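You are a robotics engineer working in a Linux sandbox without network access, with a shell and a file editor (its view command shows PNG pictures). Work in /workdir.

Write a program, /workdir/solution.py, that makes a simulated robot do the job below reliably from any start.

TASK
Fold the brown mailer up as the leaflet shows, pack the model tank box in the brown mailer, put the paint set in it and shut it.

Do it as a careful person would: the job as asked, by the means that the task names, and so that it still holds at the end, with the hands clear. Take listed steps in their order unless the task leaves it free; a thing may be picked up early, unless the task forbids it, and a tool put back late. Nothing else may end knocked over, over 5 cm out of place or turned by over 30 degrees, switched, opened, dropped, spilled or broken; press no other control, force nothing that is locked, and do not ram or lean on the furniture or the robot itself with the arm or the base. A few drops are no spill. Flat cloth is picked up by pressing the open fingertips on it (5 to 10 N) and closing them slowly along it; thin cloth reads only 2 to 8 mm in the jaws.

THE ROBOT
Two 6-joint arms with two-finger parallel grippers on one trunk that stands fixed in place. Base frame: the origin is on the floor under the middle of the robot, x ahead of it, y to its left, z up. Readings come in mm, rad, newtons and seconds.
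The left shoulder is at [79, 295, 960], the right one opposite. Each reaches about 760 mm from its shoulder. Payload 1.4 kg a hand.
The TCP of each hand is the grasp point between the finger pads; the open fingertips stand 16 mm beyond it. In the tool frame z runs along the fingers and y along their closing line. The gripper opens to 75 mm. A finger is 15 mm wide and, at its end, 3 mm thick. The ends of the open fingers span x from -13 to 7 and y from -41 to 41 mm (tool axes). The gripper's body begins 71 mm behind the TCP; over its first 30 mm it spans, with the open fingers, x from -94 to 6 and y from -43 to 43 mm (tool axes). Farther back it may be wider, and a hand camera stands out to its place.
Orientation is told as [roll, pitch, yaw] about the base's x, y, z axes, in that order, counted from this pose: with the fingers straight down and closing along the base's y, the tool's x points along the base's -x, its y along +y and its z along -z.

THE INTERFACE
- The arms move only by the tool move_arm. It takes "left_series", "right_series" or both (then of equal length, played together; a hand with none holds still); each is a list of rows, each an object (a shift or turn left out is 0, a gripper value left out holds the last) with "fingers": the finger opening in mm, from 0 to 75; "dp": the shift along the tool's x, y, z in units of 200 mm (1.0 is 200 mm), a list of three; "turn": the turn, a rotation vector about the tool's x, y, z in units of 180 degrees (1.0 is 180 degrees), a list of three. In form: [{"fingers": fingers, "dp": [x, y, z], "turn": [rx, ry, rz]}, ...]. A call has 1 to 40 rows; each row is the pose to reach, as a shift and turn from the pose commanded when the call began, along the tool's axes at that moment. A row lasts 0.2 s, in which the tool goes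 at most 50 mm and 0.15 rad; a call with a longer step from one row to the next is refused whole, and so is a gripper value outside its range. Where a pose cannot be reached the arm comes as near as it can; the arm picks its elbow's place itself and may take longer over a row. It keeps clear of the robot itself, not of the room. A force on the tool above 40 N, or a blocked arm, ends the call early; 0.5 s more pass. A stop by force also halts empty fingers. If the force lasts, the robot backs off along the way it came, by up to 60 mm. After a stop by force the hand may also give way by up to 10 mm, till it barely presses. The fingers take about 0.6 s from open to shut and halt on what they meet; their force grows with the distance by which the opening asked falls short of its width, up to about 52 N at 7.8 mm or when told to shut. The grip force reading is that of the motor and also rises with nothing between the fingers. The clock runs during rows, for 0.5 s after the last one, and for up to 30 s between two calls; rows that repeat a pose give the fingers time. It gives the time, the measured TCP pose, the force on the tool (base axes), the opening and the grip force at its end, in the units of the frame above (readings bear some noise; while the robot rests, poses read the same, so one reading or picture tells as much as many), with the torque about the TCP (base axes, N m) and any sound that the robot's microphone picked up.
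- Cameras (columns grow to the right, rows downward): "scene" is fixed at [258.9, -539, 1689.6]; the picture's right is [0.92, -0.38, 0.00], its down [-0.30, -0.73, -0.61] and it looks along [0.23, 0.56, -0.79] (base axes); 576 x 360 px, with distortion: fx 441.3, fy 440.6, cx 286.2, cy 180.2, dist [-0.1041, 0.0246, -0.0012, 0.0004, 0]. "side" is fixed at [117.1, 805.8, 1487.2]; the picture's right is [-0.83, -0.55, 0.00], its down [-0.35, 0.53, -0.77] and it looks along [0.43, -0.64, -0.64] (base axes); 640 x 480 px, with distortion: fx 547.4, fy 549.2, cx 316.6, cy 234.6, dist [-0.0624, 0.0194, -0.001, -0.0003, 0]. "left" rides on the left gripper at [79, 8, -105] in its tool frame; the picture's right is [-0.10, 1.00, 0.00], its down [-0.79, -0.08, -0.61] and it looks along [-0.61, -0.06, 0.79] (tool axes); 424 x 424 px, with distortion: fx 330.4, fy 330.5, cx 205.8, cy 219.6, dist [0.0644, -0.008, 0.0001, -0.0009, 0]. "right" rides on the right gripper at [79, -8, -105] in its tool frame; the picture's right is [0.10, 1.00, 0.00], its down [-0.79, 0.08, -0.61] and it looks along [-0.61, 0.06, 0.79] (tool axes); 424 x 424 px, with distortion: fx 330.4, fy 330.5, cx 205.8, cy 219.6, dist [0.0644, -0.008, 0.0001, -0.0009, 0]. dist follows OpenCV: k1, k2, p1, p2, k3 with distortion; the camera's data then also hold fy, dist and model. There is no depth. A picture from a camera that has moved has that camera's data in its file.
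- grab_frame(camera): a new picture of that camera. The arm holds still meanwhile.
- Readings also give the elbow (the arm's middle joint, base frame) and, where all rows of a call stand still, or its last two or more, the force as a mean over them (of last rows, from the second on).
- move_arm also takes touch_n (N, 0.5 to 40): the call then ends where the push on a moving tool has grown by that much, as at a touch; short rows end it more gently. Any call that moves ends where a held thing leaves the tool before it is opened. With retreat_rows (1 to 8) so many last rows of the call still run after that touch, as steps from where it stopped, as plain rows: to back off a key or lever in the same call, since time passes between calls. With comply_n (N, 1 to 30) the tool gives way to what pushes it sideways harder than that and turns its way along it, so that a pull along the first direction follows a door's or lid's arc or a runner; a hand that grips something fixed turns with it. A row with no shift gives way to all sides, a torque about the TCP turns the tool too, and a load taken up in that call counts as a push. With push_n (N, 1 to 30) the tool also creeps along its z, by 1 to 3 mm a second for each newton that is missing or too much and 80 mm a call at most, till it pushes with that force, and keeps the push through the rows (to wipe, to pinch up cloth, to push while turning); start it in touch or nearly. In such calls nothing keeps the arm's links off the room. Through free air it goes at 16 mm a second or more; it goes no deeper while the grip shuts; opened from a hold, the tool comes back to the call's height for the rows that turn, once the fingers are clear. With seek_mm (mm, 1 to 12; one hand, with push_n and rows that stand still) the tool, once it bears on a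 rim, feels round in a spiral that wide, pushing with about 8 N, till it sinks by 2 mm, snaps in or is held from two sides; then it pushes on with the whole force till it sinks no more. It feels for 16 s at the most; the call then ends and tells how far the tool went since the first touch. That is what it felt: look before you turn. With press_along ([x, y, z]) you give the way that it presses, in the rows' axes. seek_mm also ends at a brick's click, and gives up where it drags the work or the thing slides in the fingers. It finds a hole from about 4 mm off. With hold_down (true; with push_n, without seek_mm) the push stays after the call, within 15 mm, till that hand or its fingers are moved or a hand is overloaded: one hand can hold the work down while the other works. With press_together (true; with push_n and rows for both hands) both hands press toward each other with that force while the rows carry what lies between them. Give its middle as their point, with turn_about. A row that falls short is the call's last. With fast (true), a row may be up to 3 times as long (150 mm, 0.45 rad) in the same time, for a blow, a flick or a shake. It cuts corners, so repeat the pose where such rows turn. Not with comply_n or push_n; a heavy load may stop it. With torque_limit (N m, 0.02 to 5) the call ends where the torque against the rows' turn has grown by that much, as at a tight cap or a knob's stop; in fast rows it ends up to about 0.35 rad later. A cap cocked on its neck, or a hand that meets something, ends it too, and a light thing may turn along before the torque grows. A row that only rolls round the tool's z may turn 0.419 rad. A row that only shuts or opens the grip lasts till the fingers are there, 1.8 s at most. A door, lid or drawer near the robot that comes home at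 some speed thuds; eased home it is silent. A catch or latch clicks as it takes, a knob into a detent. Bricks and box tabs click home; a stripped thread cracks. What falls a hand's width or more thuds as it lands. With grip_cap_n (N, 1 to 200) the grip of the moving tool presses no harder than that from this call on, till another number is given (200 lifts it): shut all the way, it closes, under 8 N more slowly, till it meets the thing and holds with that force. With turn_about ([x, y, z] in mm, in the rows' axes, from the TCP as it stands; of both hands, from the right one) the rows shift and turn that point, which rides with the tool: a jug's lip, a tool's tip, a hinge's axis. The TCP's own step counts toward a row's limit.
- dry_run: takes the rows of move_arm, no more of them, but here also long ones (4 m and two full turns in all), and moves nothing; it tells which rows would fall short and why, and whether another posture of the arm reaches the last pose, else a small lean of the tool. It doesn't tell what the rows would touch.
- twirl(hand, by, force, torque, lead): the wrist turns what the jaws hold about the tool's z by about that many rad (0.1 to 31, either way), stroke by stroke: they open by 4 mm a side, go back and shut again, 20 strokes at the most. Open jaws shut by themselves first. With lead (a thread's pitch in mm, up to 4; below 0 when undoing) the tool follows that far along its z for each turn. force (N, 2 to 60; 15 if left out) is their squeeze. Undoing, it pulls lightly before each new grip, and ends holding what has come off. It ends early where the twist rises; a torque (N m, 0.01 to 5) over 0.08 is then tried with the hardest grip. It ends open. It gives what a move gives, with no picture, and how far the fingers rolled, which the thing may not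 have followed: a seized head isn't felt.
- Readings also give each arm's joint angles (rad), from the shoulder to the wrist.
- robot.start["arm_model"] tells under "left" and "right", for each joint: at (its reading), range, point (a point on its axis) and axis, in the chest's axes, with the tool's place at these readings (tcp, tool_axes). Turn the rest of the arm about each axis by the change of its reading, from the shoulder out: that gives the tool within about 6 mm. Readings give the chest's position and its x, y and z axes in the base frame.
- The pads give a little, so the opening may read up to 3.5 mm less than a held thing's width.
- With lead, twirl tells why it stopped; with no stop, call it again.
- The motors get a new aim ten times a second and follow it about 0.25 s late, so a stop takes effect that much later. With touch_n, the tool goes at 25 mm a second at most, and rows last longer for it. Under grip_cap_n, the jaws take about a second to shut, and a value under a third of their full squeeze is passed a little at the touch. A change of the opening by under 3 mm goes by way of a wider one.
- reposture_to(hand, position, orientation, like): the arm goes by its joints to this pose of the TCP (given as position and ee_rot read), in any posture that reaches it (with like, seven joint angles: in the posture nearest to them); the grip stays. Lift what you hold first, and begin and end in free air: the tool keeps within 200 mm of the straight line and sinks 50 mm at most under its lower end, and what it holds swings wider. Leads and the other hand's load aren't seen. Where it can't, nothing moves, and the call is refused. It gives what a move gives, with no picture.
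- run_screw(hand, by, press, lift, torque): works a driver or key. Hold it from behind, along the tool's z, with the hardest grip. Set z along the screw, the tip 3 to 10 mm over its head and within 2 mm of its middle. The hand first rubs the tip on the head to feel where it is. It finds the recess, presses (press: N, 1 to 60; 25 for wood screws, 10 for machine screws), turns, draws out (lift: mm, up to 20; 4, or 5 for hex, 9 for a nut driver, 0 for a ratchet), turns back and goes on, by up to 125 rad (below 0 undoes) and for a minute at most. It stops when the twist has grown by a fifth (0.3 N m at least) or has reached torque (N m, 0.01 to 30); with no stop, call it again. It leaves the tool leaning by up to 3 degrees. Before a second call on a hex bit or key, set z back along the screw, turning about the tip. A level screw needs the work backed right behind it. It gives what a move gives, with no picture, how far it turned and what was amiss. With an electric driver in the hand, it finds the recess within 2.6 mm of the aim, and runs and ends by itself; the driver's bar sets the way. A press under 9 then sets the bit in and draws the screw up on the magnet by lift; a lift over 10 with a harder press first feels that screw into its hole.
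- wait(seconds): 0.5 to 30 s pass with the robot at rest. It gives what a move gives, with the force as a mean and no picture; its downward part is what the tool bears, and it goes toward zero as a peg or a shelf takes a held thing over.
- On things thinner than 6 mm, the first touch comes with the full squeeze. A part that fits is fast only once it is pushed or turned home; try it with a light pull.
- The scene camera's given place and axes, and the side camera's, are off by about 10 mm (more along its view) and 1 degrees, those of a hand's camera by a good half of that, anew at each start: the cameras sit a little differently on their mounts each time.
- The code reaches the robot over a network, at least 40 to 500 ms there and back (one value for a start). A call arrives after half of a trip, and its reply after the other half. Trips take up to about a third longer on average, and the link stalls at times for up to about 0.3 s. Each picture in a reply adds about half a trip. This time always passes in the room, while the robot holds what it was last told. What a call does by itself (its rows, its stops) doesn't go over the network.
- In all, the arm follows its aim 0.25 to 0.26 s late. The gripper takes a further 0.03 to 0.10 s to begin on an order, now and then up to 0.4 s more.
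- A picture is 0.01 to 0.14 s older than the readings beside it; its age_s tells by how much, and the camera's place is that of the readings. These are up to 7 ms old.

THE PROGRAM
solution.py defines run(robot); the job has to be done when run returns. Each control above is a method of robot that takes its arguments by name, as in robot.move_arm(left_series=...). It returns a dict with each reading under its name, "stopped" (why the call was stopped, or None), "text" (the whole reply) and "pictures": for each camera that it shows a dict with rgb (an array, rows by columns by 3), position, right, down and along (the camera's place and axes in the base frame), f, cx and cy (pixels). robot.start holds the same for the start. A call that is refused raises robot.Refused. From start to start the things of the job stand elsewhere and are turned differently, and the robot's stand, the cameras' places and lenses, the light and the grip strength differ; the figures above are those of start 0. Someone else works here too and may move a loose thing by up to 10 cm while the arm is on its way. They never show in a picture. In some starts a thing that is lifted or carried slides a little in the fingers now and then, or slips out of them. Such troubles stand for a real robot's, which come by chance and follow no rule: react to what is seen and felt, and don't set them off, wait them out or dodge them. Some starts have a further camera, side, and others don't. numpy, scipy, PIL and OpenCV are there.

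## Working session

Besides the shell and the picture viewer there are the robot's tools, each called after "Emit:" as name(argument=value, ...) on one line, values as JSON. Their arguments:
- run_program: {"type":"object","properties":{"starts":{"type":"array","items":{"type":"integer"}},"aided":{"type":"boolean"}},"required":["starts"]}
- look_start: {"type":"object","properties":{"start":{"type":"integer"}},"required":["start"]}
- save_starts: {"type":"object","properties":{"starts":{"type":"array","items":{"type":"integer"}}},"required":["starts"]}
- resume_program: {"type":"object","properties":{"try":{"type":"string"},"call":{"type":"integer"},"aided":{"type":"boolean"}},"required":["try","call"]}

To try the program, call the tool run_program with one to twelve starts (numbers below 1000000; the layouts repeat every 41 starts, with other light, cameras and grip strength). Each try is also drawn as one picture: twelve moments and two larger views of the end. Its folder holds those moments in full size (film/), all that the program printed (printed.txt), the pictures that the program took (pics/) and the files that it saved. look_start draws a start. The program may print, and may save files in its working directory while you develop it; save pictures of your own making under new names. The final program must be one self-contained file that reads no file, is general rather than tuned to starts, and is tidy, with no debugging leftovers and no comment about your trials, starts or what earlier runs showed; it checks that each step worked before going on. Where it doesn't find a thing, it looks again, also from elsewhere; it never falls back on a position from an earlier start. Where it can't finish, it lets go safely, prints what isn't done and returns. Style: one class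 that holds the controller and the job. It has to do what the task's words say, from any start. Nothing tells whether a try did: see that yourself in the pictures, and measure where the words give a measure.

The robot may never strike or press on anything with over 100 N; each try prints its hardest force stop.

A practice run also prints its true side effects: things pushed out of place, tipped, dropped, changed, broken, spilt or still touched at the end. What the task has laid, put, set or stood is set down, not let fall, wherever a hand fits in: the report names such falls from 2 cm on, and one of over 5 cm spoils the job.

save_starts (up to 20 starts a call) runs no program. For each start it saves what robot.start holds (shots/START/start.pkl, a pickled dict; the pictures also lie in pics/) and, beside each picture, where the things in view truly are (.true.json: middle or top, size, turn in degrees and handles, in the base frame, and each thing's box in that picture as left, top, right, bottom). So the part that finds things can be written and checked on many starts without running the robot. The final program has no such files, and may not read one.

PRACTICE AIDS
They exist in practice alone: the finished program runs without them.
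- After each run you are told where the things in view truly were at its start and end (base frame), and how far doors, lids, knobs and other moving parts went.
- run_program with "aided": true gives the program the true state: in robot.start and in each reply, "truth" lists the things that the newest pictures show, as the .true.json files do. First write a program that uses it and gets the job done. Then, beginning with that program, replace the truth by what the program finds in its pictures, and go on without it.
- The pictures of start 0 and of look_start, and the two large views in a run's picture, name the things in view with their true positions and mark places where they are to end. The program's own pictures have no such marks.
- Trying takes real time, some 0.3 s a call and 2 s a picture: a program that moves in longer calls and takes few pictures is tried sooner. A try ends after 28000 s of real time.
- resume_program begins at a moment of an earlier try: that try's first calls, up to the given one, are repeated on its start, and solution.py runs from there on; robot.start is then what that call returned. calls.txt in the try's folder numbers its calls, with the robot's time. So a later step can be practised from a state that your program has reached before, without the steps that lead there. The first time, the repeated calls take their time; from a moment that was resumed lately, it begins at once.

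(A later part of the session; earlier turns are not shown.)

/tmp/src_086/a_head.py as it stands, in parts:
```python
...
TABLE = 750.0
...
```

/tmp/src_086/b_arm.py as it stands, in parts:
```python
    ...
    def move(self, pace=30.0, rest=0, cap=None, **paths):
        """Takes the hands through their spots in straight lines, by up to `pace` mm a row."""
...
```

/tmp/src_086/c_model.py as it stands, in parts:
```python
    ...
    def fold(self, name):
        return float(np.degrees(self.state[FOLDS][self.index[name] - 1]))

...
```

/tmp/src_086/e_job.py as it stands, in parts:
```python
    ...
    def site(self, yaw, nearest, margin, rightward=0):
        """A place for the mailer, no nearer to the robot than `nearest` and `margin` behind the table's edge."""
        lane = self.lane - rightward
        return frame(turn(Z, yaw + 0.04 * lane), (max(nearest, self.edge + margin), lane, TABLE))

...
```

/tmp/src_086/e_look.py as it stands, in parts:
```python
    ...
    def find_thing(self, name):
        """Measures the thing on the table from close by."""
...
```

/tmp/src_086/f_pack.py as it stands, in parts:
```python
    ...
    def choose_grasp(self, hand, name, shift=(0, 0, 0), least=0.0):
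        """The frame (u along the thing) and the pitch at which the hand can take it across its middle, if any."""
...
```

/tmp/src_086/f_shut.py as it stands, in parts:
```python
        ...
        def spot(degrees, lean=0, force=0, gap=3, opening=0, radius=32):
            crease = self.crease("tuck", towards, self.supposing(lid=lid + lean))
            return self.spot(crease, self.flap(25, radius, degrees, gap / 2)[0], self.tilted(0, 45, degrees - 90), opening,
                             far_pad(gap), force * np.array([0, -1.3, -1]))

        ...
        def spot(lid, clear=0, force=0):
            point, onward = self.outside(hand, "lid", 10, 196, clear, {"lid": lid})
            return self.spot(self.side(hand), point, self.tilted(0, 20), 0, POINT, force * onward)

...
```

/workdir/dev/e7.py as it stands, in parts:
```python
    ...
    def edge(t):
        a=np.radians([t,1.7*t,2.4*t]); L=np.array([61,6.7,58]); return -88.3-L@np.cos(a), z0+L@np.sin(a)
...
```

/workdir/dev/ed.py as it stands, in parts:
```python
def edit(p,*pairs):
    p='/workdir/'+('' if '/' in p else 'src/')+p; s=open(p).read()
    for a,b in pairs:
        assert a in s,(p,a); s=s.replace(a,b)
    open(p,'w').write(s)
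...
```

```bash
cd /workdir; cat src/f_pack.py; sed -n '/def press_lid/,$p' src/f_shut.py; cat src/g_steps.py
```

```text
    # ------------------------------------------------------------------ the contents

    def facing(self, hand, point):
        """A frame at the point with u towards the hand's shoulder."""
        way = (self.arms[hand]["points"][0] - point) * SIDE[hand]
        return self.side(hand, frame(turn(Z, np.degrees(np.arctan2(way[1], way[0]))), point))

    def ease_at(self, hand, name, spots):
        """The hand's ease at these spots on the thing, with regard to everything else."""
        pose = self.things.pop(name)
        ease = self.ease(hand, spots, slice(1, None))
        self.things[name] = pose
        return ease

    def choose_grasp(self, hand, name, shift=(0, 0, 0), least=0.0):
        """The frame (u along the thing) and the pitch at which the hand can take it across its middle, if any."""
        options = []
        for pitch in (20, 30, 10, 40):
            for flip in (0, 180):
                base = self.side(hand, frame(position=shift) @ self.things[name] @ frame(turn(Z, flip)))
                spots = [self.spot(base, z * Z, self.tilted(0, pitch), 75, POINT) for z in (4, 50)]
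                options.append((self.ease_at(hand, name, spots), base, pitch))
        ease, base, pitch = max(options, key=lambda option: option[0])
        return (base, pitch) if ease > least else None

    def pull_thing(self, hand, name, target):
        """Slides the thing to the target under two fingertips, set as near to its middle as the arm reaches."""
        pose, size = self.things[name], SIZE[name]
        toward = np.sign(carry(inverse(pose), self.arms[hand]["points"][0]))
        shift = target - pose[:3, 3]

        def spot(way, moved=0, rise=0, push=(0, 0, 0)):
            inset, pitch = way
            base = self.facing(hand, carry(pose, toward * np.maximum(size / 2 - inset, 0) * (1, 1, 0)) + moved * shift)
            return self.spot(base, (size[2] + rise) * Z, self.tilted(0, pitch), 14, POINT, base[:3, :3].T @ push)

        eases = {(inset, pitch): min(0.02, self.ease_at(hand, name, [spot((inset, pitch), *at) for at in ((0, 0), (0, 16), (1, 0))]))
                 for inset in (62, 35, 22, 16) for pitch in (22, 10, 28)}
        way = max(eases, key=eases.get)
        if self.solve(hand, spot(way).pose)[1] < 0.1 and pose[0, 3] > 550:
            return self.rake_thing(hand, name)
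        self.travel(**{hand: spot(way, 0, 16)})
        self.settle(hand)
        rise = self.land(hand, spot(way, push=-5 * Z))
        self.move(pace=12, rest=1, **{hand: spot(way, 1, rise, 2.4 * unit(shift) - 5 * Z)})
        self.lift_off(hand)
        self.things[name] = frame(pose[:3, :3], target)

    def rake_thing(self, hand, name):
        """Draws a far thing nearer with the hand on its side: one fingertip feels for the near face, the other presses on top."""
        pose, size = self.things[name], SIZE[name]
        toward = carry(inverse(pose), self.arms[hand]["points"][0])[:2]
        face = np.abs(toward).argmax()
        base = self.facing(hand, carry(pose, np.r_[np.sign(toward) * (size[:2] / 2 - 20 * (np.arange(2) != face)), 0]))
        out = base[:3, :3].T @ pose[:3, face] * np.sign(toward[face])
        way = 1 if out[1] > 0 else -1

        def spot(pitch, off, z, wider=0, drawn=0, pull=0, press=0):
            gap = (size[2] - 2.5) / (0.95 * polar(pitch)[1]) - 3
            return self.spot(base, off * out + (drawn, 0, z), self.tilted(108 * way, pitch), gap + wider, (2, way * gap / 2, 15.3),
                             (pull, 0, -press))

        pitch = max((36, 40, 44, 48, 52), key=lambda pitch: min(0, self.ease_at(hand, name, [spot(pitch, -4, 8)])))
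        self.travel(**{hand: spot(pitch, 16, 30, 6)})
        self.move(pace=8, **{hand: spot(pitch, 14, 9, 6)})
        self.settle(hand)
        self.move(pace=4, rest=1, **{hand: spot(pitch, -4, 9, 6)})
        self.move(pace=4, rest=1, **{hand: [spot(pitch, -4, 9), spot(pitch, -4, 2), spot(pitch, -4, 2, press=3)]})
        self.move(pace=6, **{hand: [spot(pitch, -4, 2, 0, 15, 1.2, 3), spot(pitch, -4, 2, 0, 110, 1.2, 3)]})
        self.lift_off(hand, 40)
        self.things[name] = frame(position=100 * base[:3, 0]) @ pose

    def pick(self, hand, name, base, pitch):
        length, width, height = SIZE[name]

        def spot(z, opening):
            return self.spot(base, z * Z, self.tilted(0, pitch), opening, POINT)

        self.travel(**{hand: spot(50, 75)})
        self.move(pace=12, **{hand: spot(30, 75)})
        self.settle(hand)
        self.move(pace=8, **{hand: spot(4, 75)})
        self.settle(hand)
        if self.tool(hand)[2, 3] - self.here(hand).pose[2, 3] > 8:
            raise Trouble(f"the {hand} hand came down on the {name}")
        for _ in range(3):
            opening = self.grip(hand, width - 9, cap=22, rest=4)
            if self.reading[hand + "_grip_force"] > 12:
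                break
        if abs(opening - width) > 6:
            raise Trouble(f"the {hand} hand missed the {name}")
        held = inverse(spot(4, 0).pose) @ self.things.pop(name)
        corners = [(u * (length - height) / 2, v * (width - height) / 2, height / 2) for u in np.linspace(-1, 1, 5) for v in (-1, 1)]
        self.load[hand] = np.c_[carry(held, corners), np.full(10, 0.7 * height)]
        self.carried[hand] = Carried(name, held, base, pitch)
        self.move(pace=10, **{hand: spot(45, width - 9)})

    def slide(self, hand):
        """How the tool has to be moved to make up for the thing's having slid between the fingers."""
        name, held = self.carried[hand][:2]
        if abs(self.reading[hand + "_opening"] - SIZE[name][1]) > 6:
            self.unload(hand)
            raise Trouble(f"the {name} slipped out of the {hand} hand")
        pose, misfit = self.fit_block(self.snap(hand), name, self.tool(hand) @ held, [1, 3, 5])
        return held @ inverse(pose) @ self.tool(hand) if misfit < 3.8 else np.eye(4)

    def unload(self, hand):
        self.load[hand] = np.zeros((0, 4))
        del self.carried[hand]

    def put(self, hand, base, point):
        """Lowers the carried thing until it stands at the point, and lets go."""
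        name, _, _, pitch = self.carried[hand]
        width, slide = SIZE[name][1], self.slide(hand)

        def spot(z, opening=width - 9, press=0):
            plain = self.spot(base, point + (z + 4) * Z, self.tilted(0, pitch), opening, POINT, -press * Z)
            return plain._replace(pose=plain.pose @ slide)

        rim = 74 - point[2] if point[2] else 20
        self.travel(**{hand: spot(rim + 10)})
        slide = self.slide(hand)
        self.move(**{hand: spot(rim)})
        self.settle(hand)
        for z in np.linspace(rim, 0, int(rim / 18) + 2)[1:-1]:
            self.move(pace=8, rest=1, **{hand: spot(z)})
        self.move(pace=8, rest=1, **{hand: [spot(8), spot(-3, press=1.5)]})
        if point[2] and self.tool(hand)[2, 3] - self.here(hand).pose[2, 3] > 14:
            self.move(pace=12, **{hand: spot(rim + 10)})
            raise Trouble(f"the {name} does not go down into the mailer")
        self.grip(hand, width + 9, cap=200, rest=2)
        self.unload(hand)
        self.move(pace=12, **{hand: [spot(2, width + 9), spot(rim + 5, width + 9)]})
    def press_lid(self, hand):
        """Presses the lid home near its front edge."""
        lid = self.fold("lid")

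        def spot(lid, clear=0, force=0):
            point, onward = self.outside(hand, "lid", 10, 196, clear, {"lid": lid})
            return self.spot(self.side(hand), point, self.tilted(0, 20), 0, POINT, force * onward)

        self.travel(**{hand: spot(lid, 20)})
        self.move(pace=8, **{hand: [spot(lid), spot((lid + 92) / 2, 0, 4), spot(93, 0, 6)]})
        self.move(rest=2, **{hand: spot(93, 0, 14)})
        self.lift_off(hand, 50)

    # ------------------------------------------------------------------ the job, step by step

    def survey(self):
        """Finds the blank, the table and the two things, and calibrates the hands and cameras."""
        self.restart(slice(None), 0, UNCALIBRATED)
        self.place(frame(position=(400, 0, TABLE)), 100)
        self.park(*HANDS)
        fixed = [self.snap(camera) for camera in self.cameras]
        shots = fixed + [self.snap(hand) for hand in HANDS]
        self.place(self.search(shots), 30)
        self.mark_room(self.table_edge(shots) - 20)
        shots += self.calibrate()
        self.restart(slice(0, 24), self.state[:24], 1e-5)
        for shot in fixed:
            self.fit_or_keep(shot, (10, 6), start=self.search([shot], 70))
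        self.restart(slice(24, 36), self.state[24:36], 1e-5)
        self.mark_room(self.table_edge(shots))
        for name in SIZE:
            pose, misfit = min((self.see_thing(shot, name) for shot in shots), key=lambda found: found[1])
            if misfit < 6:
                self.things[name] = pose
        self.park(*HANDS)

    def resting_place(self, name):
        """Where the thing is out of the way of the folding."""
        if name == TANK:
            return np.array([max(self.edge + 130, 320), self.lane + 385, TABLE])
        ahead, aside = self.things[name][:2, 3]
        return np.array([max(ahead, self.site(0, 358, 60)[0, 3] + 275), min(aside, self.lane - 185), TABLE])

    def in_the_way(self, name):
        """Whether the thing lies where the fingers work, or where the blank will sweep as it is turned."""
        zones = [(14, 225, 55), (20, 302, 35), (14, -225, 55), (140, -185, 55), (-20, -45, 280 if abs(self.spin_left()) > 50 else 0)]
        place = self.things[name][:2, 3] - self.site(0, 358, 60)[:2, 3]
        return any(np.linalg.norm(place - zone[:2]) < zone[2] + np.hypot(*SIZE[name][:2]) / 2 for zone in zones)

    def make_room(self):
        for name, hand in PACKER.items():
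            if name in self.things and not self.in_the_way(name):
                continue
            self.find_thing(name)
            for _ in range(3):
                target = self.resting_place(name)
                if self.in_the_way(name) and np.linalg.norm(target - self.things[name][:3, 3]) > 20:
                    self.pull_thing(hand, name, target)
                    self.find_thing(name)
            self.park(hand)

    def spin_left(self):
        return np.degrees(rotvec(self.site(-90, 388, 60)[:3, :3] @ self.box()[:3, :3].T))[2]

    def lay_out(self):
        """Brings the blank to where both hands reach it, with its lid away from the robot."""
        site = self.site(-90, 388, 60)
        for tried in range(8):
            spin = self.spin_left()
            if max(abs(spin) / 4, np.linalg.norm(self.box()[:3, 3] - site[:3, 3]) / 10) < 1 + tried / 4:
                return self.park(*HANDS)
            target = site
            if abs(spin) > 50:
                aside = np.array([max(335, self.edge + 80), self.lane - 45, TABLE])
                there = np.linalg.norm(self.box()[:3, 3] - aside) < 50
                target = frame(turn(Z, there * np.clip(spin, -50, 50)) @ self.box()[:3, :3], aside)
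            self.drag(target)
            hand = "right" if self.lane < 0 else "left"
            self.park(OTHER[hand])
            self.look(hand)
        raise Trouble("the blank does not come round")

    def raise_front(self):
        if self.fold("front") > 45:
            return
        hand = "right" if self.lane < 0 else "left"
        for _ in range(7):
            if self.fold("front") > 17:
                break
            self.pry_front(hand)
            if not self.check(self.snap(hand), "front"):
                self.look(hand, "front")
        else:
            raise Trouble("the front wall does not stay up")
        self.look(hand, "front")
        self.swing_front(hand, self.site(-100 if hand == "right" else -92, 358, 60))
        self.look(hand, "front")
        self.park(*HANDS)
        if self.fold("front") < 45:
            raise Trouble("the front wall fell back")

    def take_front(self, hand):
        """Takes hold of the front wall; if that is turned too far away, the other hand first turns it back."""
        if min(self.solve(hand, self.on_front(hand, rise=rise).pose)[1] for rise in (0, 75)) < 0.15:
            other = OTHER[hand]
            self.park(hand)
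            self.hold_front(other)
            self.carry_to(other, self.site(-90, 372, 65))
            self.drop_front(other)
            self.look(other)
            self.park(other)
        self.hold_front(hand)

    def bring(self, holder, target, *folds):
        """The holder takes the mailer to the target by its front wall and keeps hold of it."""
        self.take_front(holder)
        self.carry_to(holder, target)
        self.look(OTHER[holder], *folds)

    def distance_to(self, site):
        """How far the base's farthest corner is from where it would be at the site."""
        return np.linalg.norm(BASE @ (self.box() - site)[:2, :2].T + (self.box() - site)[:2, 3], axis=1).max()

    def raise_back(self):
        site = self.site(-100, 358, 60)
        if self.fold("back") < 20:
            self.bring("left", site)
            self.take_wing()
            self.drop_front("left")
            self.look("left")
            self.lift_back()
            self.look("right", "back")
            if self.fold("back") < 20:
                raise Trouble("the back wall fell back")
        for force in (22, 24.5, 27):
            if self.fold("back") < 82.5:
                if self.distance_to(site) > 40:
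                    self.park("right")
                    self.bring("left", site, "back")
                    self.drop_front("left")
                self.press_back(force)
                self.look("right", "back")
        if self.fold("back") < 72:
            raise Trouble("the back wall does not stay up")

    def fold_ear(self, hand, wall):
        name = f"{hand} {wall} ear"
        for _ in range(4):
            if self.fold(name) > 74:
                return
            if wall == "front":
                self.stroke_ear(hand, wall, (0, 45, 2, 0), 170)
            elif self.fold(name) < 35:
                self.stroke_ear(hand, wall, (-90, 52, 8, -25), 115)
            else:
                self.stroke_ear(hand, wall, (12, 46, 24, -6), 170)
            self.look(hand, name, *["back"] * (hand == "right"))
        if self.fold(name) <= 74:
            raise Trouble(f"the {name} does not stay in")

    def close_side(self, hand):
        holder, side = OTHER[hand], hand + " side"
        if hand not in self.clicked or self.fold(hand + " outer") < 78:
            self.latched.discard(hand)
            ears = [f"{hand} back ear", f"{hand} front ear"]
            self.bring(holder, self.site(-90, 372, 65), *(ears if self.fold(hand + " outer") < 25 else [side]))
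            for tried in range(3):
                if self.fold(hand + " outer") < 25:
                    if tried:
                        self.look(hand, *ears)
                    for wall in ("back", "front"):
                        self.fold_ear(hand, wall)
                self.clicked.discard(hand)
                if hand == "right":
                    self.nudge_back()
                    self.look(hand, "back")
                self.roll_side(hand)
                self.look(hand, side)
                if hand not in self.clicked and self.fold(hand + " outer") > 78:
                    self.seat_side(hand, 25)
                    self.look(hand, side)
                if self.fold(hand + " outer") > 78 and (hand in self.clicked or tried and self.fold(hand + " top") > 78):
                    break
            else:
                raise Trouble(f"the {side} does not latch")
            self.drop_front(holder)
        self.park(holder)
        self.seat_side(hand, 3)
        self.look(hand, side)
        if self.fold(hand + " outer") < 78:
            raise Trouble(f"the {side} sprang open")
        self.latched.add(hand)
        for name, degrees in (("outer", 89), ("top", 86), ("inner", 95), ("front ear", 89), ("back ear", 89)):
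            self.expect(f"{hand} {name}", degrees, 1)

    def lies_inside(self, name, height):
        """Looks into the mailer from above."""
        hand = PACKER[name]
        self.travel(**{hand: self.within_reach(hand, self.spot(self.side(hand), (45, -8, 150), self.tilted(0, 5, 6), 75))})
        shot, size = self.snap(hand), SIZE[name]
        floor = (np.abs(carry(inverse(self.box()), CELLS)[..., :2]) < (80, 48)).all(-1)
        return self.plan(shot, self.coloured(shot, name), height + size[2])[floor].sum() * CELL ** 2 > 0.12 * size[0] * size[1]

    def packing_site(self, hand, name):
        """The mailer's pose for packing: its side towards the hand, and its lid clear of the arm that reaches for the thing."""
        place, shoulder = self.site(0, 385, 90)[:3, 3], self.arms[hand]["points"][0]
        if name in self.things:
            passing = np.interp(place[0], *np.c_[shoulder, self.things[name][:3, 3]][:2])
            place[1] += SIDE[hand] * np.clip(215 - SIDE[hand] * (place[1] - passing), 0, 70)
        return self.side(hand, self.facing(hand, place)) @ frame(turn(Z, SIDE[hand] * 8))

    def pack(self, name, height):
        hand = PACKER[name]
        self.park(OTHER[hand])
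        if name in self.taken and self.lies_inside(name, height):
            return
        self.take_front(hand)
        self.carry_to(hand, self.packing_site(hand, name))
        self.drop_front(hand)
        self.look(hand)
        for _ in range(6):
            self.find_thing(name)
            grasp = self.choose_grasp(hand, name)
            if grasp:
                break
            place = self.things[name][:3, 3]
            way = (self.resting_place(name) if name == TANK else (440, min(place[1], self.lane - 175), TABLE)) - place
            part = next((part for part in (0.4, 0.6, 0.8) if self.choose_grasp(hand, name, part * way, 0.15)), 1.0)
            self.pull_thing(hand, name, place + part * way)
        else:
            raise Trouble(f"the {name} cannot be taken where it lies")
        self.taken.add(name)
        self.pick(hand, name, *grasp)
        self.put(hand, self.side(hand), np.array([0, 1, height]))
        self.look(hand)
        if not self.lies_inside(name, height):
            raise Trouble(f"the {name} does not lie in the mailer")

    def close_wing(self, hand):
        holder, name = OTHER[hand], hand + " wing"
        self.park(hand)
        self.bring(holder, self.site(-90 - 8 * SIDE[hand], 378, 62, np.clip(self.lane + 20, 0, 85) * (hand == "right")))
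        for _ in range(4):
            self.look(hand, "lid", name, high=True)
            if self.fold(name) > 84:
                break
            self.fold_wing(hand)
        else:
            raise Trouble(f"the {name} does not stay in")
        self.drop_front(holder)
        self.look(hand)

    def shut(self):
        if self.fold("lid") < 30:
            self.park("right")
            self.look("left")
            self.hold_side("left")
            for _ in range(3):
                self.look("right", "lid", "tuck", high=True)
                if self.fold("tuck") > 42:
                    break
                self.bend_tuck("right")
            else:
                raise Trouble("the tuck does not stay bent")
            self.lift_off("left", 25)
        for _ in range(4):
            down = self.fold("lid") > 58
            if down:
                self.press_lid("right")
            else:
                self.shut_lid("right")
            self.look("right", "closure", high=True)
            if down and self.fold("back") + self.fold("lid") > 168:
                return
        raise Trouble("the lid does not stay down")

    def let_go(self):
        """Sets down what is carried, opens the fingers and takes the hands up and away."""
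        for hand in HANDS:
            try:
                if hand in self.carried:
                    self.put(hand, self.carried[hand].origin, np.zeros(3))
                self.leave(hand)
                self.grip(hand, min(75, max(self.opening[hand], self.reading[hand + "_opening"] + 22)), cap=200, rest=2)
                for _ in range(2):
                    if self.gaps(hand, self.joints[hand], self.opening[hand])[:3].min() < 25:
                        self.move(pace=15, **{hand: self.here(hand, 45 * Z)})
            except Trouble as trouble:
                print(f"While letting go: {trouble}")
        for hand in HANDS:
            try:
                self.park(hand)
            except Trouble as trouble:
                print(f"While letting go: {trouble}")

    def attempt(self, title, step, hand, folds):
        """Runs a step; after trouble it lets go, looks at the folds that the step touches, and tries again."""
        for tried in range(4):
            try:
                if self.carried:
                    raise Trouble("a hand is not free")
                if tried and hand:
                    self.look(hand, *folds, high="closure" in folds)
                    self.park(hand)
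                step()
                return True
            except (Trouble, self.robot.Refused) as trouble:
                print(f"Could not {title} yet: {trouble}")
                self.let_go()
        return False

    def run(self):
        steps = [("find the mailer", self.survey, None, []),
                 ("make room", self.make_room, None, []),
                 ("lay the blank out", self.lay_out, "left", []),
                 ("raise the front wall", self.raise_front, "right", ["front"]),
                 ("raise the back wall", self.raise_back, "right", ["front", "back", "right wing"])]
        steps += [(f"close the {hand} side", partial(self.close_side, hand), hand,
                   [f"{hand} side"] + ["front", "back"] * (hand == "right") + [f"{hand} back ear", f"{hand} front ear"])
                  for hand in ("right", "left")]
        steps += [(f"pack the {name}", partial(self.pack, name, height), PACKER[name], [])
                  for name, height in ((TANK, CARD), (PAINTS, CARD + SIZE[TANK][2]))]
        steps += [(f"fold the {hand} wing", partial(self.close_wing, hand), hand, []) for hand in HANDS]
        steps += [("shut the lid", self.shut, "right", ["closure"])]
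        for k, step in enumerate(steps):
            if not self.attempt(*step):
                print("Not done: " + "; ".join(title for title, *_ in steps[k:]) + ".")
                return
        self.let_go()
        print("The mailer is folded, packed and shut.")
```

```bash
cd /workdir; sed -n '/    def move(/,/    def grip(/p' src/b_arm.py | head -120; sed -n '/def shut_lid/,/def press_lid/p' src/f_shut.py; grep -n "def site" -A8 src/*.py; grep -n "def outside" -A12 src/*.py; grep -n "^SIZE" -A2 src/a_head.py
```

```text
    def move(self, pace=30.0, rest=0, cap=None, **paths):
        """Takes the hands through their spots in straight lines, by up to `pace` mm a row."""
        paths = {hand: [path] if isinstance(path, Spot) else path for hand, path in paths.items()}
        last = {hand: self.here(hand)._replace(wrench=self.wrench[hand]) for hand in paths}
        joints = {hand: self.joints[hand] for hand in paths}
        tracks = {hand: [] for hand in paths}
        for k in range(max(map(len, paths.values()))):
            goal = {hand: path[min(k, len(path) - 1)] for hand, path in paths.items()}
            steps = {hand: inverse(last[hand].pose) @ goal[hand].pose for hand in paths}
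            count = int(max(max(np.linalg.norm(step[:3, 3]) / pace, np.linalg.norm(rotvec(step[:3, :3])) / 0.12,
                                np.linalg.norm((goal[hand].wrench - last[hand].wrench)[:3]) / 8)
                            for hand, step in steps.items())) + 1
            for hand, step in steps.items():
                for part in np.arange(1, count + 1) / count:
                    pose = last[hand].pose @ screw(part * np.r_[rotvec(step[:3, :3]), step[:3, 3]])
                    joints[hand] = self.reach(hand, pose, joints[hand])
                    wrench = (1 - part) * last[hand].wrench + part * goal[hand].wrench
                    tracks[hand].append((joints[hand], goal[hand].opening, wrench))
            last = goal
        self.play({hand: track + track[-1:] * rest for hand, track in tracks.items()}, cap)

    def land(self, hand, goal):
        """Sets the hand down on the spot first and only then loads it; gives by how much higher it came to rest."""
        self.move(pace=8, rest=1, **{hand: Spot(frame(position=-4 * Z) @ goal.pose, goal.opening, np.zeros(6))})
        rise = float(np.clip(self.tool(hand)[2, 3] - goal.pose[2, 3], -4, 4))
        parts = np.linspace(0, 1, int(np.linalg.norm(goal.wrench[:3]) / 2.5) + 2)[1:]
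        self.move(rest=1, **{hand: [Spot(frame(position=rise * Z) @ goal.pose, goal.opening, part * goal.wrench) for part in parts]})
        if self.tool(hand)[2, 3] < goal.pose[2, 3] - 9:
            raise Trouble(f"the {hand} hand found nothing to press on")
        return rise

    def leave(self, hand, *path, pace=15):
        """Unloads the hand where it is, and only then moves it away."""
        self.move(pace=pace, **{hand: [self.here(hand)] * 2 + list(path)})

    def play(self, tracks, cap=None):
        """Runs joint tracks, aiming beyond them by what the joints' friction and the wanted push take up."""
        aims = {}
        for hand, track in tracks.items():
            before, drift, aims[hand] = self.joints[hand], self.drift[hand], []
            for joints, opening, wrench in track:
                drift = np.clip(drift + 3 * (joints - before), -SLACK, SLACK)
                tool, axes, points = self.chain(hand, joints)
                torques = np.cross(axes, tool[:3, 3] - points) @ wrench[:3] / 1000 + axes @ wrench[3:]
                ends = self.arms[hand]["range"]
                aim = np.clip(joints + drift + torques / STIFFNESS, ends[:, 0] + 0.012, ends[:, 1] - 0.012)
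                aims[hand].append(self.chain(hand, aim)[0])
                before = joints
            self.joints[hand], self.opening[hand], self.wrench[hand] = track[-1]
            self.drift[hand] = drift
        self.play_rows([{hand: (aims[hand][k], tracks[hand][k][1]) for hand in tracks} for k in range(len(track))], cap)

    def play_rows(self, aims, cap, tries=4):
        """Cuts the way through the aims (pose and opening for each hand) into rows and calls of the allowed length."""
        rows, last = [], self.aim
        for aim in aims:
            steps = {hand: inverse(last[hand]) @ pose for hand, (pose, _) in aim.items()}
            steps = {hand: np.r_[rotvec(step[:3, :3]), step[:3, 3]] for hand, step in steps.items()}
            count = int(max(max(np.linalg.norm(s[:3]) / 0.148, np.linalg.norm(s[3:]) / 49.5) for s in steps.values())) + 1
            rows += [{hand: (last[hand] @ screw(steps[hand] * n / count), aim[hand][1]) for hand in aim}
                     for n in range(1, count + 1)]
            last = {hand: pose for hand, (pose, _) in aim.items()}
        for first in range(0, len(rows), 40):
            self.send(rows[first:first + 40], cap, tries)

    def send(self, rows, cap, tries=4):
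        orders = {} if cap is None else {"grip_cap_n": cap}
        for hand in rows[0]:
            steps = [(inverse(self.aim[hand]) @ row[hand][0], row[hand][1]) for row in rows]
            orders[hand + "_series"] = [{"fingers": float(opening), "dp": (step[:3, 3] / 200).tolist(),
                                         "turn": (rotvec(step[:3, :3]) / np.pi).tolist()} for step, opening in steps]
        self.reading = self.robot.move_arm(**orders)
        cause, text = self.reading["stopped"], self.reading["text"]
        if "click" in (self.reading.get("heard") or ""):
            self.clicked.update(rows[0])
        done = int(re.search(r"row (\d+)", cause + " row 1")[1]) if cause else len(rows)
        self.aim.update({hand: pose for hand, (pose, _) in rows[done - 1].items()})
        self.unsure.update(hand for hand in rows[0] if cause or f"{hand} hand out of reach" in text)
        short = [float(mm) + 100 * float(rad) for mm, rad in re.findall(r"short by ([\d.]+) mm and ([\d.]+) rad", text)]
        if not cause and max(short, default=0) < 15:
            return
        for hand in {hand for hand in HANDS if f"{hand} hand" in (cause or "")} | set(rows[0]):
            self.aim[hand] = self.read_pose(hand)
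        if cause and tries >= (1 if "left the tool" in cause else 4):
            return self.play_rows(rows[done - 1:], cap, tries - 1)
        for hand in rows[0]:
            self.joints[hand], self.drift[hand], self.wrench[hand] = self.read_joints(hand), np.zeros(6), np.zeros(6)
        raise Trouble(f"a move was cut short: {cause or 'a pose was out of reach'}")

    def anchor(self, hand):
        """After a stop the robot's aim is not known exactly; gives it anew, absolutely, once the hand is in free air."""
        aim, off = self.aim[hand], self.chain(hand, self.joints[hand])[0][:3, 3] - self.read_pose(hand)[:3, 3]
        if hand in self.unsure or np.linalg.norm(off) > 7:
            angles = Rotation.from_matrix(aim[:3, :3] @ DOWN).as_euler("xyz")
            try:
                self.reading = self.robot.reposture_to(hand=hand, position=aim[:3, 3].tolist(), orientation=angles.tolist(),
                                                       like=self.reading[hand + "_joint angles"])
                self.unsure.discard(hand)
            except self.robot.Refused:
                pass

    def settle(self, *hands):
        """Nudges hands in free air until they are within a millimetre or so of where they are meant to be."""
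        for _ in range(2):
            tracks = {}
            for hand in hands:
                wanted, joints = self.joints[hand], self.read_joints(hand)
                miss = self.chain(hand, wanted)[0][:3, 3] - self.chain(hand, joints)[0][:3, 3]
                if np.linalg.norm(miss) > 1.3:
                    error, lead = wanted - joints, self.drift[hand] + wanted - joints
                    lead = np.where(lead * error > 0, np.maximum(abs(lead), 0.7 * SLACK), SLACK) * np.sign(error)
                    tracks[hand] = np.where(abs(error) > 0.001, np.clip(lead, -0.03, 0.03), self.drift[hand])
            if not tracks:
                return
            self.drift.update(tracks)
            self.play_rows([{hand: (self.chain(hand, self.joints[hand] + lead)[0], self.opening[hand])
                             for hand, lead in tracks.items()}], None)

    def grip(self, hand, opening, cap=None, rest=0):
    def shut_lid(self, hand):
        """Presses the tuck under and leads it in behind the front wall, while the other hand braces the back wall.

        An upright lid's stiff crease bears the pressing; a lid that has sprung up is taken down, and up again with its tuck folded.
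        """
        base, holder, lid, tuck = self.side(hand), OTHER[hand], self.fold("lid"), min(self.fold("tuck"), 75)
        aside, brace, stiffness = (5, 25, 3.2) if lid < 30 else (-12, 4, 0)

        def on_tuck(lid, tuck, roll=0, press=0, shut=0, clear=62, along=250, back=91, shift=(0, 0, 0)):
            folds = {"back": back, "lid": lid, "tuck": tuck}
            point = self.outside(hand, "tuck", aside, along, 0, folds)[0]
            behind, onward = self.outside(hand, "lid", aside, 200, 0, folds)
            gap = min(62, clear + max(0, (point - behind) @ onward / -(np.r_[0, polar(roll)] @ onward)))
            push = press * np.cross(U, onward) + shut * onward
            return self.spot(base, point + shift, self.tilted(0, 30, roll), gap, near_pad(gap), push)

        def on_lid(lid, roll, gap, force):
            point, onward = self.outside(hand, "lid", aside, 175, 0, {"back": 91, "lid": lid})
            return self.spot(base, point, self.tilted(0, 30, roll), gap, far_pad(gap), force * onward)

        def bracing(u, clear=0, force=0):
            return self.spot(self.side(holder), (u, 54 + clear, 50), self.tilted(0, 47, 0, -6), 26, near_pad(32), -force * V)

        if lid < 30:
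            approach, leaning = (0, 30, 6), [(6, 65, 0, 1.1, 0.4), (19, 75, 0, 2, 0.4), (26, 85, 0, 2.9, 0.2)]
            folding = [(29, 98, 0, 3.6, 0.3, 10), (31, 110, 0, 3.9, 0.9, 4), (33, 121, 4, 3.7, 1.6, 1), (37, 132, 13, 3.4, 2.2, 0),
                       (52, 132, 27, 3.2, 2.4, 0)]
        else:
            approach, leaning = (0, 0, 22), []
            folding = [(62, 46, 10, 0.7, 0.2), (72, 55, 25, 1.3, 0.3), (76, 70, 35, 2.4, 0), (72, 85, 35, 3.2, -0.7),
                       (60, 97, 28, 3.7, -1.6), (49, 110, 22, 4.2, -2.4, 10), (44, 121, 20, 4.5, -2.7, 3),
                       (44, 132, 20, 3.9, -2.2, 0), (52, 132, 27, 3.3, -1.4, 0)]
        self.travel(**{holder: bracing(135, 9)})
        first = partial(on_tuck, lid, tuck, along=254, back=self.fold("back"))
        self.travel(**{hand: first(shift=approach)})
        self.settle(hand)
        self.move(pace=8, **{hand: [first()] + [on_tuck(max(row[0], lid), *row[1:], along=254) for row in leaning if row[1] > tuck + 4]})
        self.move(pace=20, **{holder: bracing(brace, 9)})
        self.move(pace=4, **{holder: bracing(brace)})
        self.move(pace=8, cap=12, **{hand: [on_tuck(*row) for row in folding],
                                     holder: [bracing(brace, 0, 1.5 if lid < 30 else row[3]) for row in folding]})
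        for shut in (-0.6, 1.3, 3.3):
            self.move(pace=8, rest=2, **{hand: on_tuck(66, 132, 39, 3.1, shut + stiffness, 0)})
            if self.tool(hand)[2, 3] - self.here(hand).pose[2, 3] < 5:
                break
        self.move(pace=8, **{hand: [on_lid(69, 30, 39, 2.8), on_lid(73, 20, 46, 2.8), on_lid(77, 10, 54, 3)], holder: bracing(25)})
        self.move(pace=8, cap=200, rest=1, **{hand: [on_lid(82, 0, 62, 4), on_lid(91, 0, 62, 11)], holder: bracing(25, 9)})
        self.move(pace=20, **{holder: bracing(135, 9), hand: [self.here(hand), self.here(hand, 90 * Z)]})
        # Until a picture shows otherwise, the lid is taken to have sprung up.
        for name, degrees, doubt in (("front", 87, 3), ("back", 91, 2), ("lid", 52, 10), ("tuck", 42, 10)):
            self.expect(name, degrees, doubt)

    def press_lid(self, hand):
src/e_job.py:35:    def site(self, yaw, nearest, margin, rightward=0):
src/e_job.py-36-        """A place for the mailer, no nearer to the robot than `nearest` and `margin` behind the table's edge."""
src/e_job.py-37-        lane = self.lane - rightward
src/e_job.py-38-        return frame(turn(Z, yaw + 0.04 * lane), (max(nearest, self.edge + margin), lane, TABLE))
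src/e_job.py-39-
src/e_job.py-40-    def park(self, *hands):
src/e_job.py-41-        self.travel(**{hand: Spot(frame(turn(Z, SIDE[hand] * 60) @ DOWN, (300, -SIDE[hand] * 300, 940)), 75, np.zeros(6))
src/e_job.py-42-                       for hand in hands})
src/e_job.py-43-
src/e_job.py:23:    def outside(self, hand, name, u, v, depth, folds, base=None):
src/e_job.py-24-        """A point off the panel's outer face (u, v as on the blank, u towards the hand) and its inward normal."""
src/e_job.py-25-        pose = inverse(self.side(hand) if base is None else base) @ self.supposing(**folds)[self.index[name]]
src/e_job.py-26-        return carry(pose, (SIDE[hand] * u, v, -depth)), pose[:3, 2]
src/e_job.py-27-
src/e_job.py-28-    def mark_room(self, edge):
src/e_job.py-29-        """Notes the table's front edge, and keeps the arms off the leaflet, which leans at the back beside the blank."""
src/e_job.py-30-        beside = self.box()[1, 3]
src/e_job.py-31-        self.edge, self.lane = edge, np.clip(beside, -105, 90)
src/e_job.py-32-        foot = frame(turn(V, 36), (edge + 305, beside + 400, TABLE))
src/e_job.py-33-        self.obstacles = [(foot @ frame(position=(50, 0, 165)), (50, 290, 165))]
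src/e_job.py-34-
src/e_job.py-35-    def site(self, yaw, nearest, margin, rightward=0):
57:SIZE = {TANK: np.array([125.0, 54.0, 21.0]), PAINTS: np.array([100.0, 44.0, 17.0])}
58-PACKER = {TANK: "left", PAINTS: "right"}
59-BASE = [(-88.3, -51.5), (88.3, -51.5), (88.3, 51.5), (-88.3, 51.5)]
```

```bash
cd /workdir; cat > /tmp/e1.py <<'E'
import sys; sys.path.insert(0,'/workdir/dev')
from ed import *
edit('f_shut.py',('''        """Presses the lid home near its front edge."""''','''        """Presses the lid home near its front edge, several times over, since its crease springs back less each time."""'''),
('''        self.move(rest=2, **{hand: spot(93, 0, 14)})
''','''        self.move(rest=12, **{hand: spot(93, 0, 14)})
        for _ in range(2):
            self.move(pace=4, rest=1, **{hand: [spot(93, 0, 6), spot(91), spot(86)]})
            self.move(pace=4, rest=12, **{hand: [spot(91), spot(93, 0, 6), spot(93, 0, 15)]})
        self.move(pace=4, **{hand: [spot(93, 0, 6), spot(91), spot(86)]})
'''))
edit('g_steps.py',('''        return np.array([max(ahead, self.site(0, 358, 60)[0, 3] + 275), min(aside, self.lane - 185), TABLE])
''','''        clear = self.site(0, 358, 60)[0, 3] + 275
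        lack = max(0, clear - self.edge - 435)
        return np.array([max(ahead, clear - lack), min(aside, self.lane - 185 - 1.5 * lack), TABLE])
'''),
('''        for _ in range(6):
            self.find_thing(name)
            grasp = self.choose_grasp(hand, name)
            if grasp:
                break
            place = self.things[name][:3, 3]
''','''        for tried in range(6):
            self.find_thing(name)
            grasp, place = self.choose_grasp(hand, name), self.things[name][:3, 3]
            missed_far = name in self.taken and not tried and place[0] > min(560, self.edge + 380)
            if grasp and not missed_far:
                break
'''),
('''            if down and self.fold("back") + self.fold("lid") > 168:
                return
''','''            if down and self.fold("back") + self.fold("lid") > 171 - 3 * tried:
                return
'''),
('''        for _ in range(4):
            down = self.fold("lid") > 58
''','''        for tried in range(4):
            down = self.fold("lid") > 58
'''))
E
python /tmp/e1.py; grep -n "taken" src/*.py; ls runs 2>/dev/null | tail -3; ls; python dev/mk.py t1; timeout 200 sh dev/go.sh t1 | tail -5
```

```text
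src/a_head.py:156:        self.clicked, self.latched, self.taken = set(), set(), set()
src/d_see.py:198:        """Tries the folds at each stage of the course that they may have taken, and keeps the likeliest."""
src/f_shut.py:68:        An upright lid's stiff crease bears the pressing; a lid that has sprung up is taken down, and up again with its tuck folded.
src/f_shut.py:113:        # Until a picture shows otherwise, the lid is taken to have sprung up.
src/g_steps.py:205:        if name in self.taken and self.lies_inside(name, height):
src/g_steps.py:214:            missed_far = name in self.taken and not tried and place[0] > min(560, self.edge + 380)
src/g_steps.py:221:            raise Trouble(f"the {name} cannot be taken where it lies")
src/g_steps.py:222:        self.taken.add(name)
086_start281
086_start283
086_start286
dev
pics
runs
shots
solution.py
src
start0
shut_lid:1548 l n7 J6:43 room17 ARM30  fing li:5,lw:5 
shut_lid:1558 l n11 J6:42 room15 ARM32  fing  
let_go:1851 l n2 J6:42 room15   fing  
let_go:1852 l n3 J6:42 room14   fing  
The mailer is folded, packed and shut.
```

```bash
cd /workdir; grep -n "missed_far\|171" src/g_steps.py; python dev/mk.py final; wc -l solution.py; python -c "import solution"; diff /tmp/final_086.py solution.py
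```

```text
214:            missed_far = name in self.taken and not tried and place[0] > min(560, self.edge + 380)
215:            if grasp and not missed_far:
263:            if down and self.fold("back") + self.fold("lid") > 171 - 3 * tried:
1902 solution.py
1564c1564
<         """Presses the lid home near its front edge."""
---
>         """Presses the lid home near its front edge, several times over, since its crease springs back less each time."""
1573c1573,1577
<         self.move(rest=2, **{hand: spot(93, 0, 14)})
---
>         self.move(rest=12, **{hand: spot(93, 0, 14)})
>         for _ in range(2):
>             self.move(pace=4, rest=1, **{hand: [spot(93, 0, 6), spot(91), spot(86)]})
>             self.move(pace=4, rest=12, **{hand: [spot(91), spot(93, 0, 6), spot(93, 0, 15)]})
>         self.move(pace=4, **{hand: [spot(93, 0, 6), spot(91), spot(86)]})
1604c1608,1610
<         return np.array([max(ahead, self.site(0, 358, 60)[0, 3] + 275), min(aside, self.lane - 185), TABLE])
---
>         clear = self.site(0, 358, 60)[0, 3] + 275
>         lack = max(0, clear - self.edge - 435)
>         return np.array([max(ahead, clear - lack), min(aside, self.lane - 185 - 1.5 * lack), TABLE])
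1783c1789
<         for _ in range(6):
---
>         for tried in range(6):
1785,1786c1791,1793
<             grasp = self.choose_grasp(hand, name)
<             if grasp:
---
>             grasp, place = self.choose_grasp(hand, name), self.things[name][:3, 3]
>             missed_far = name in self.taken and not tried and place[0] > min(560, self.edge + 380)
>             if grasp and not missed_far:
1788d1794
<             place = self.things[name][:3, 3]
1828c1834
<         for _ in range(4):
---
>         for tried in range(4):
1835c1841
<             if down and self.fold("back") + self.fold("lid") > 168:
---
>             if down and self.fold("back") + self.fold("lid") > 171 - 3 * tried:
```

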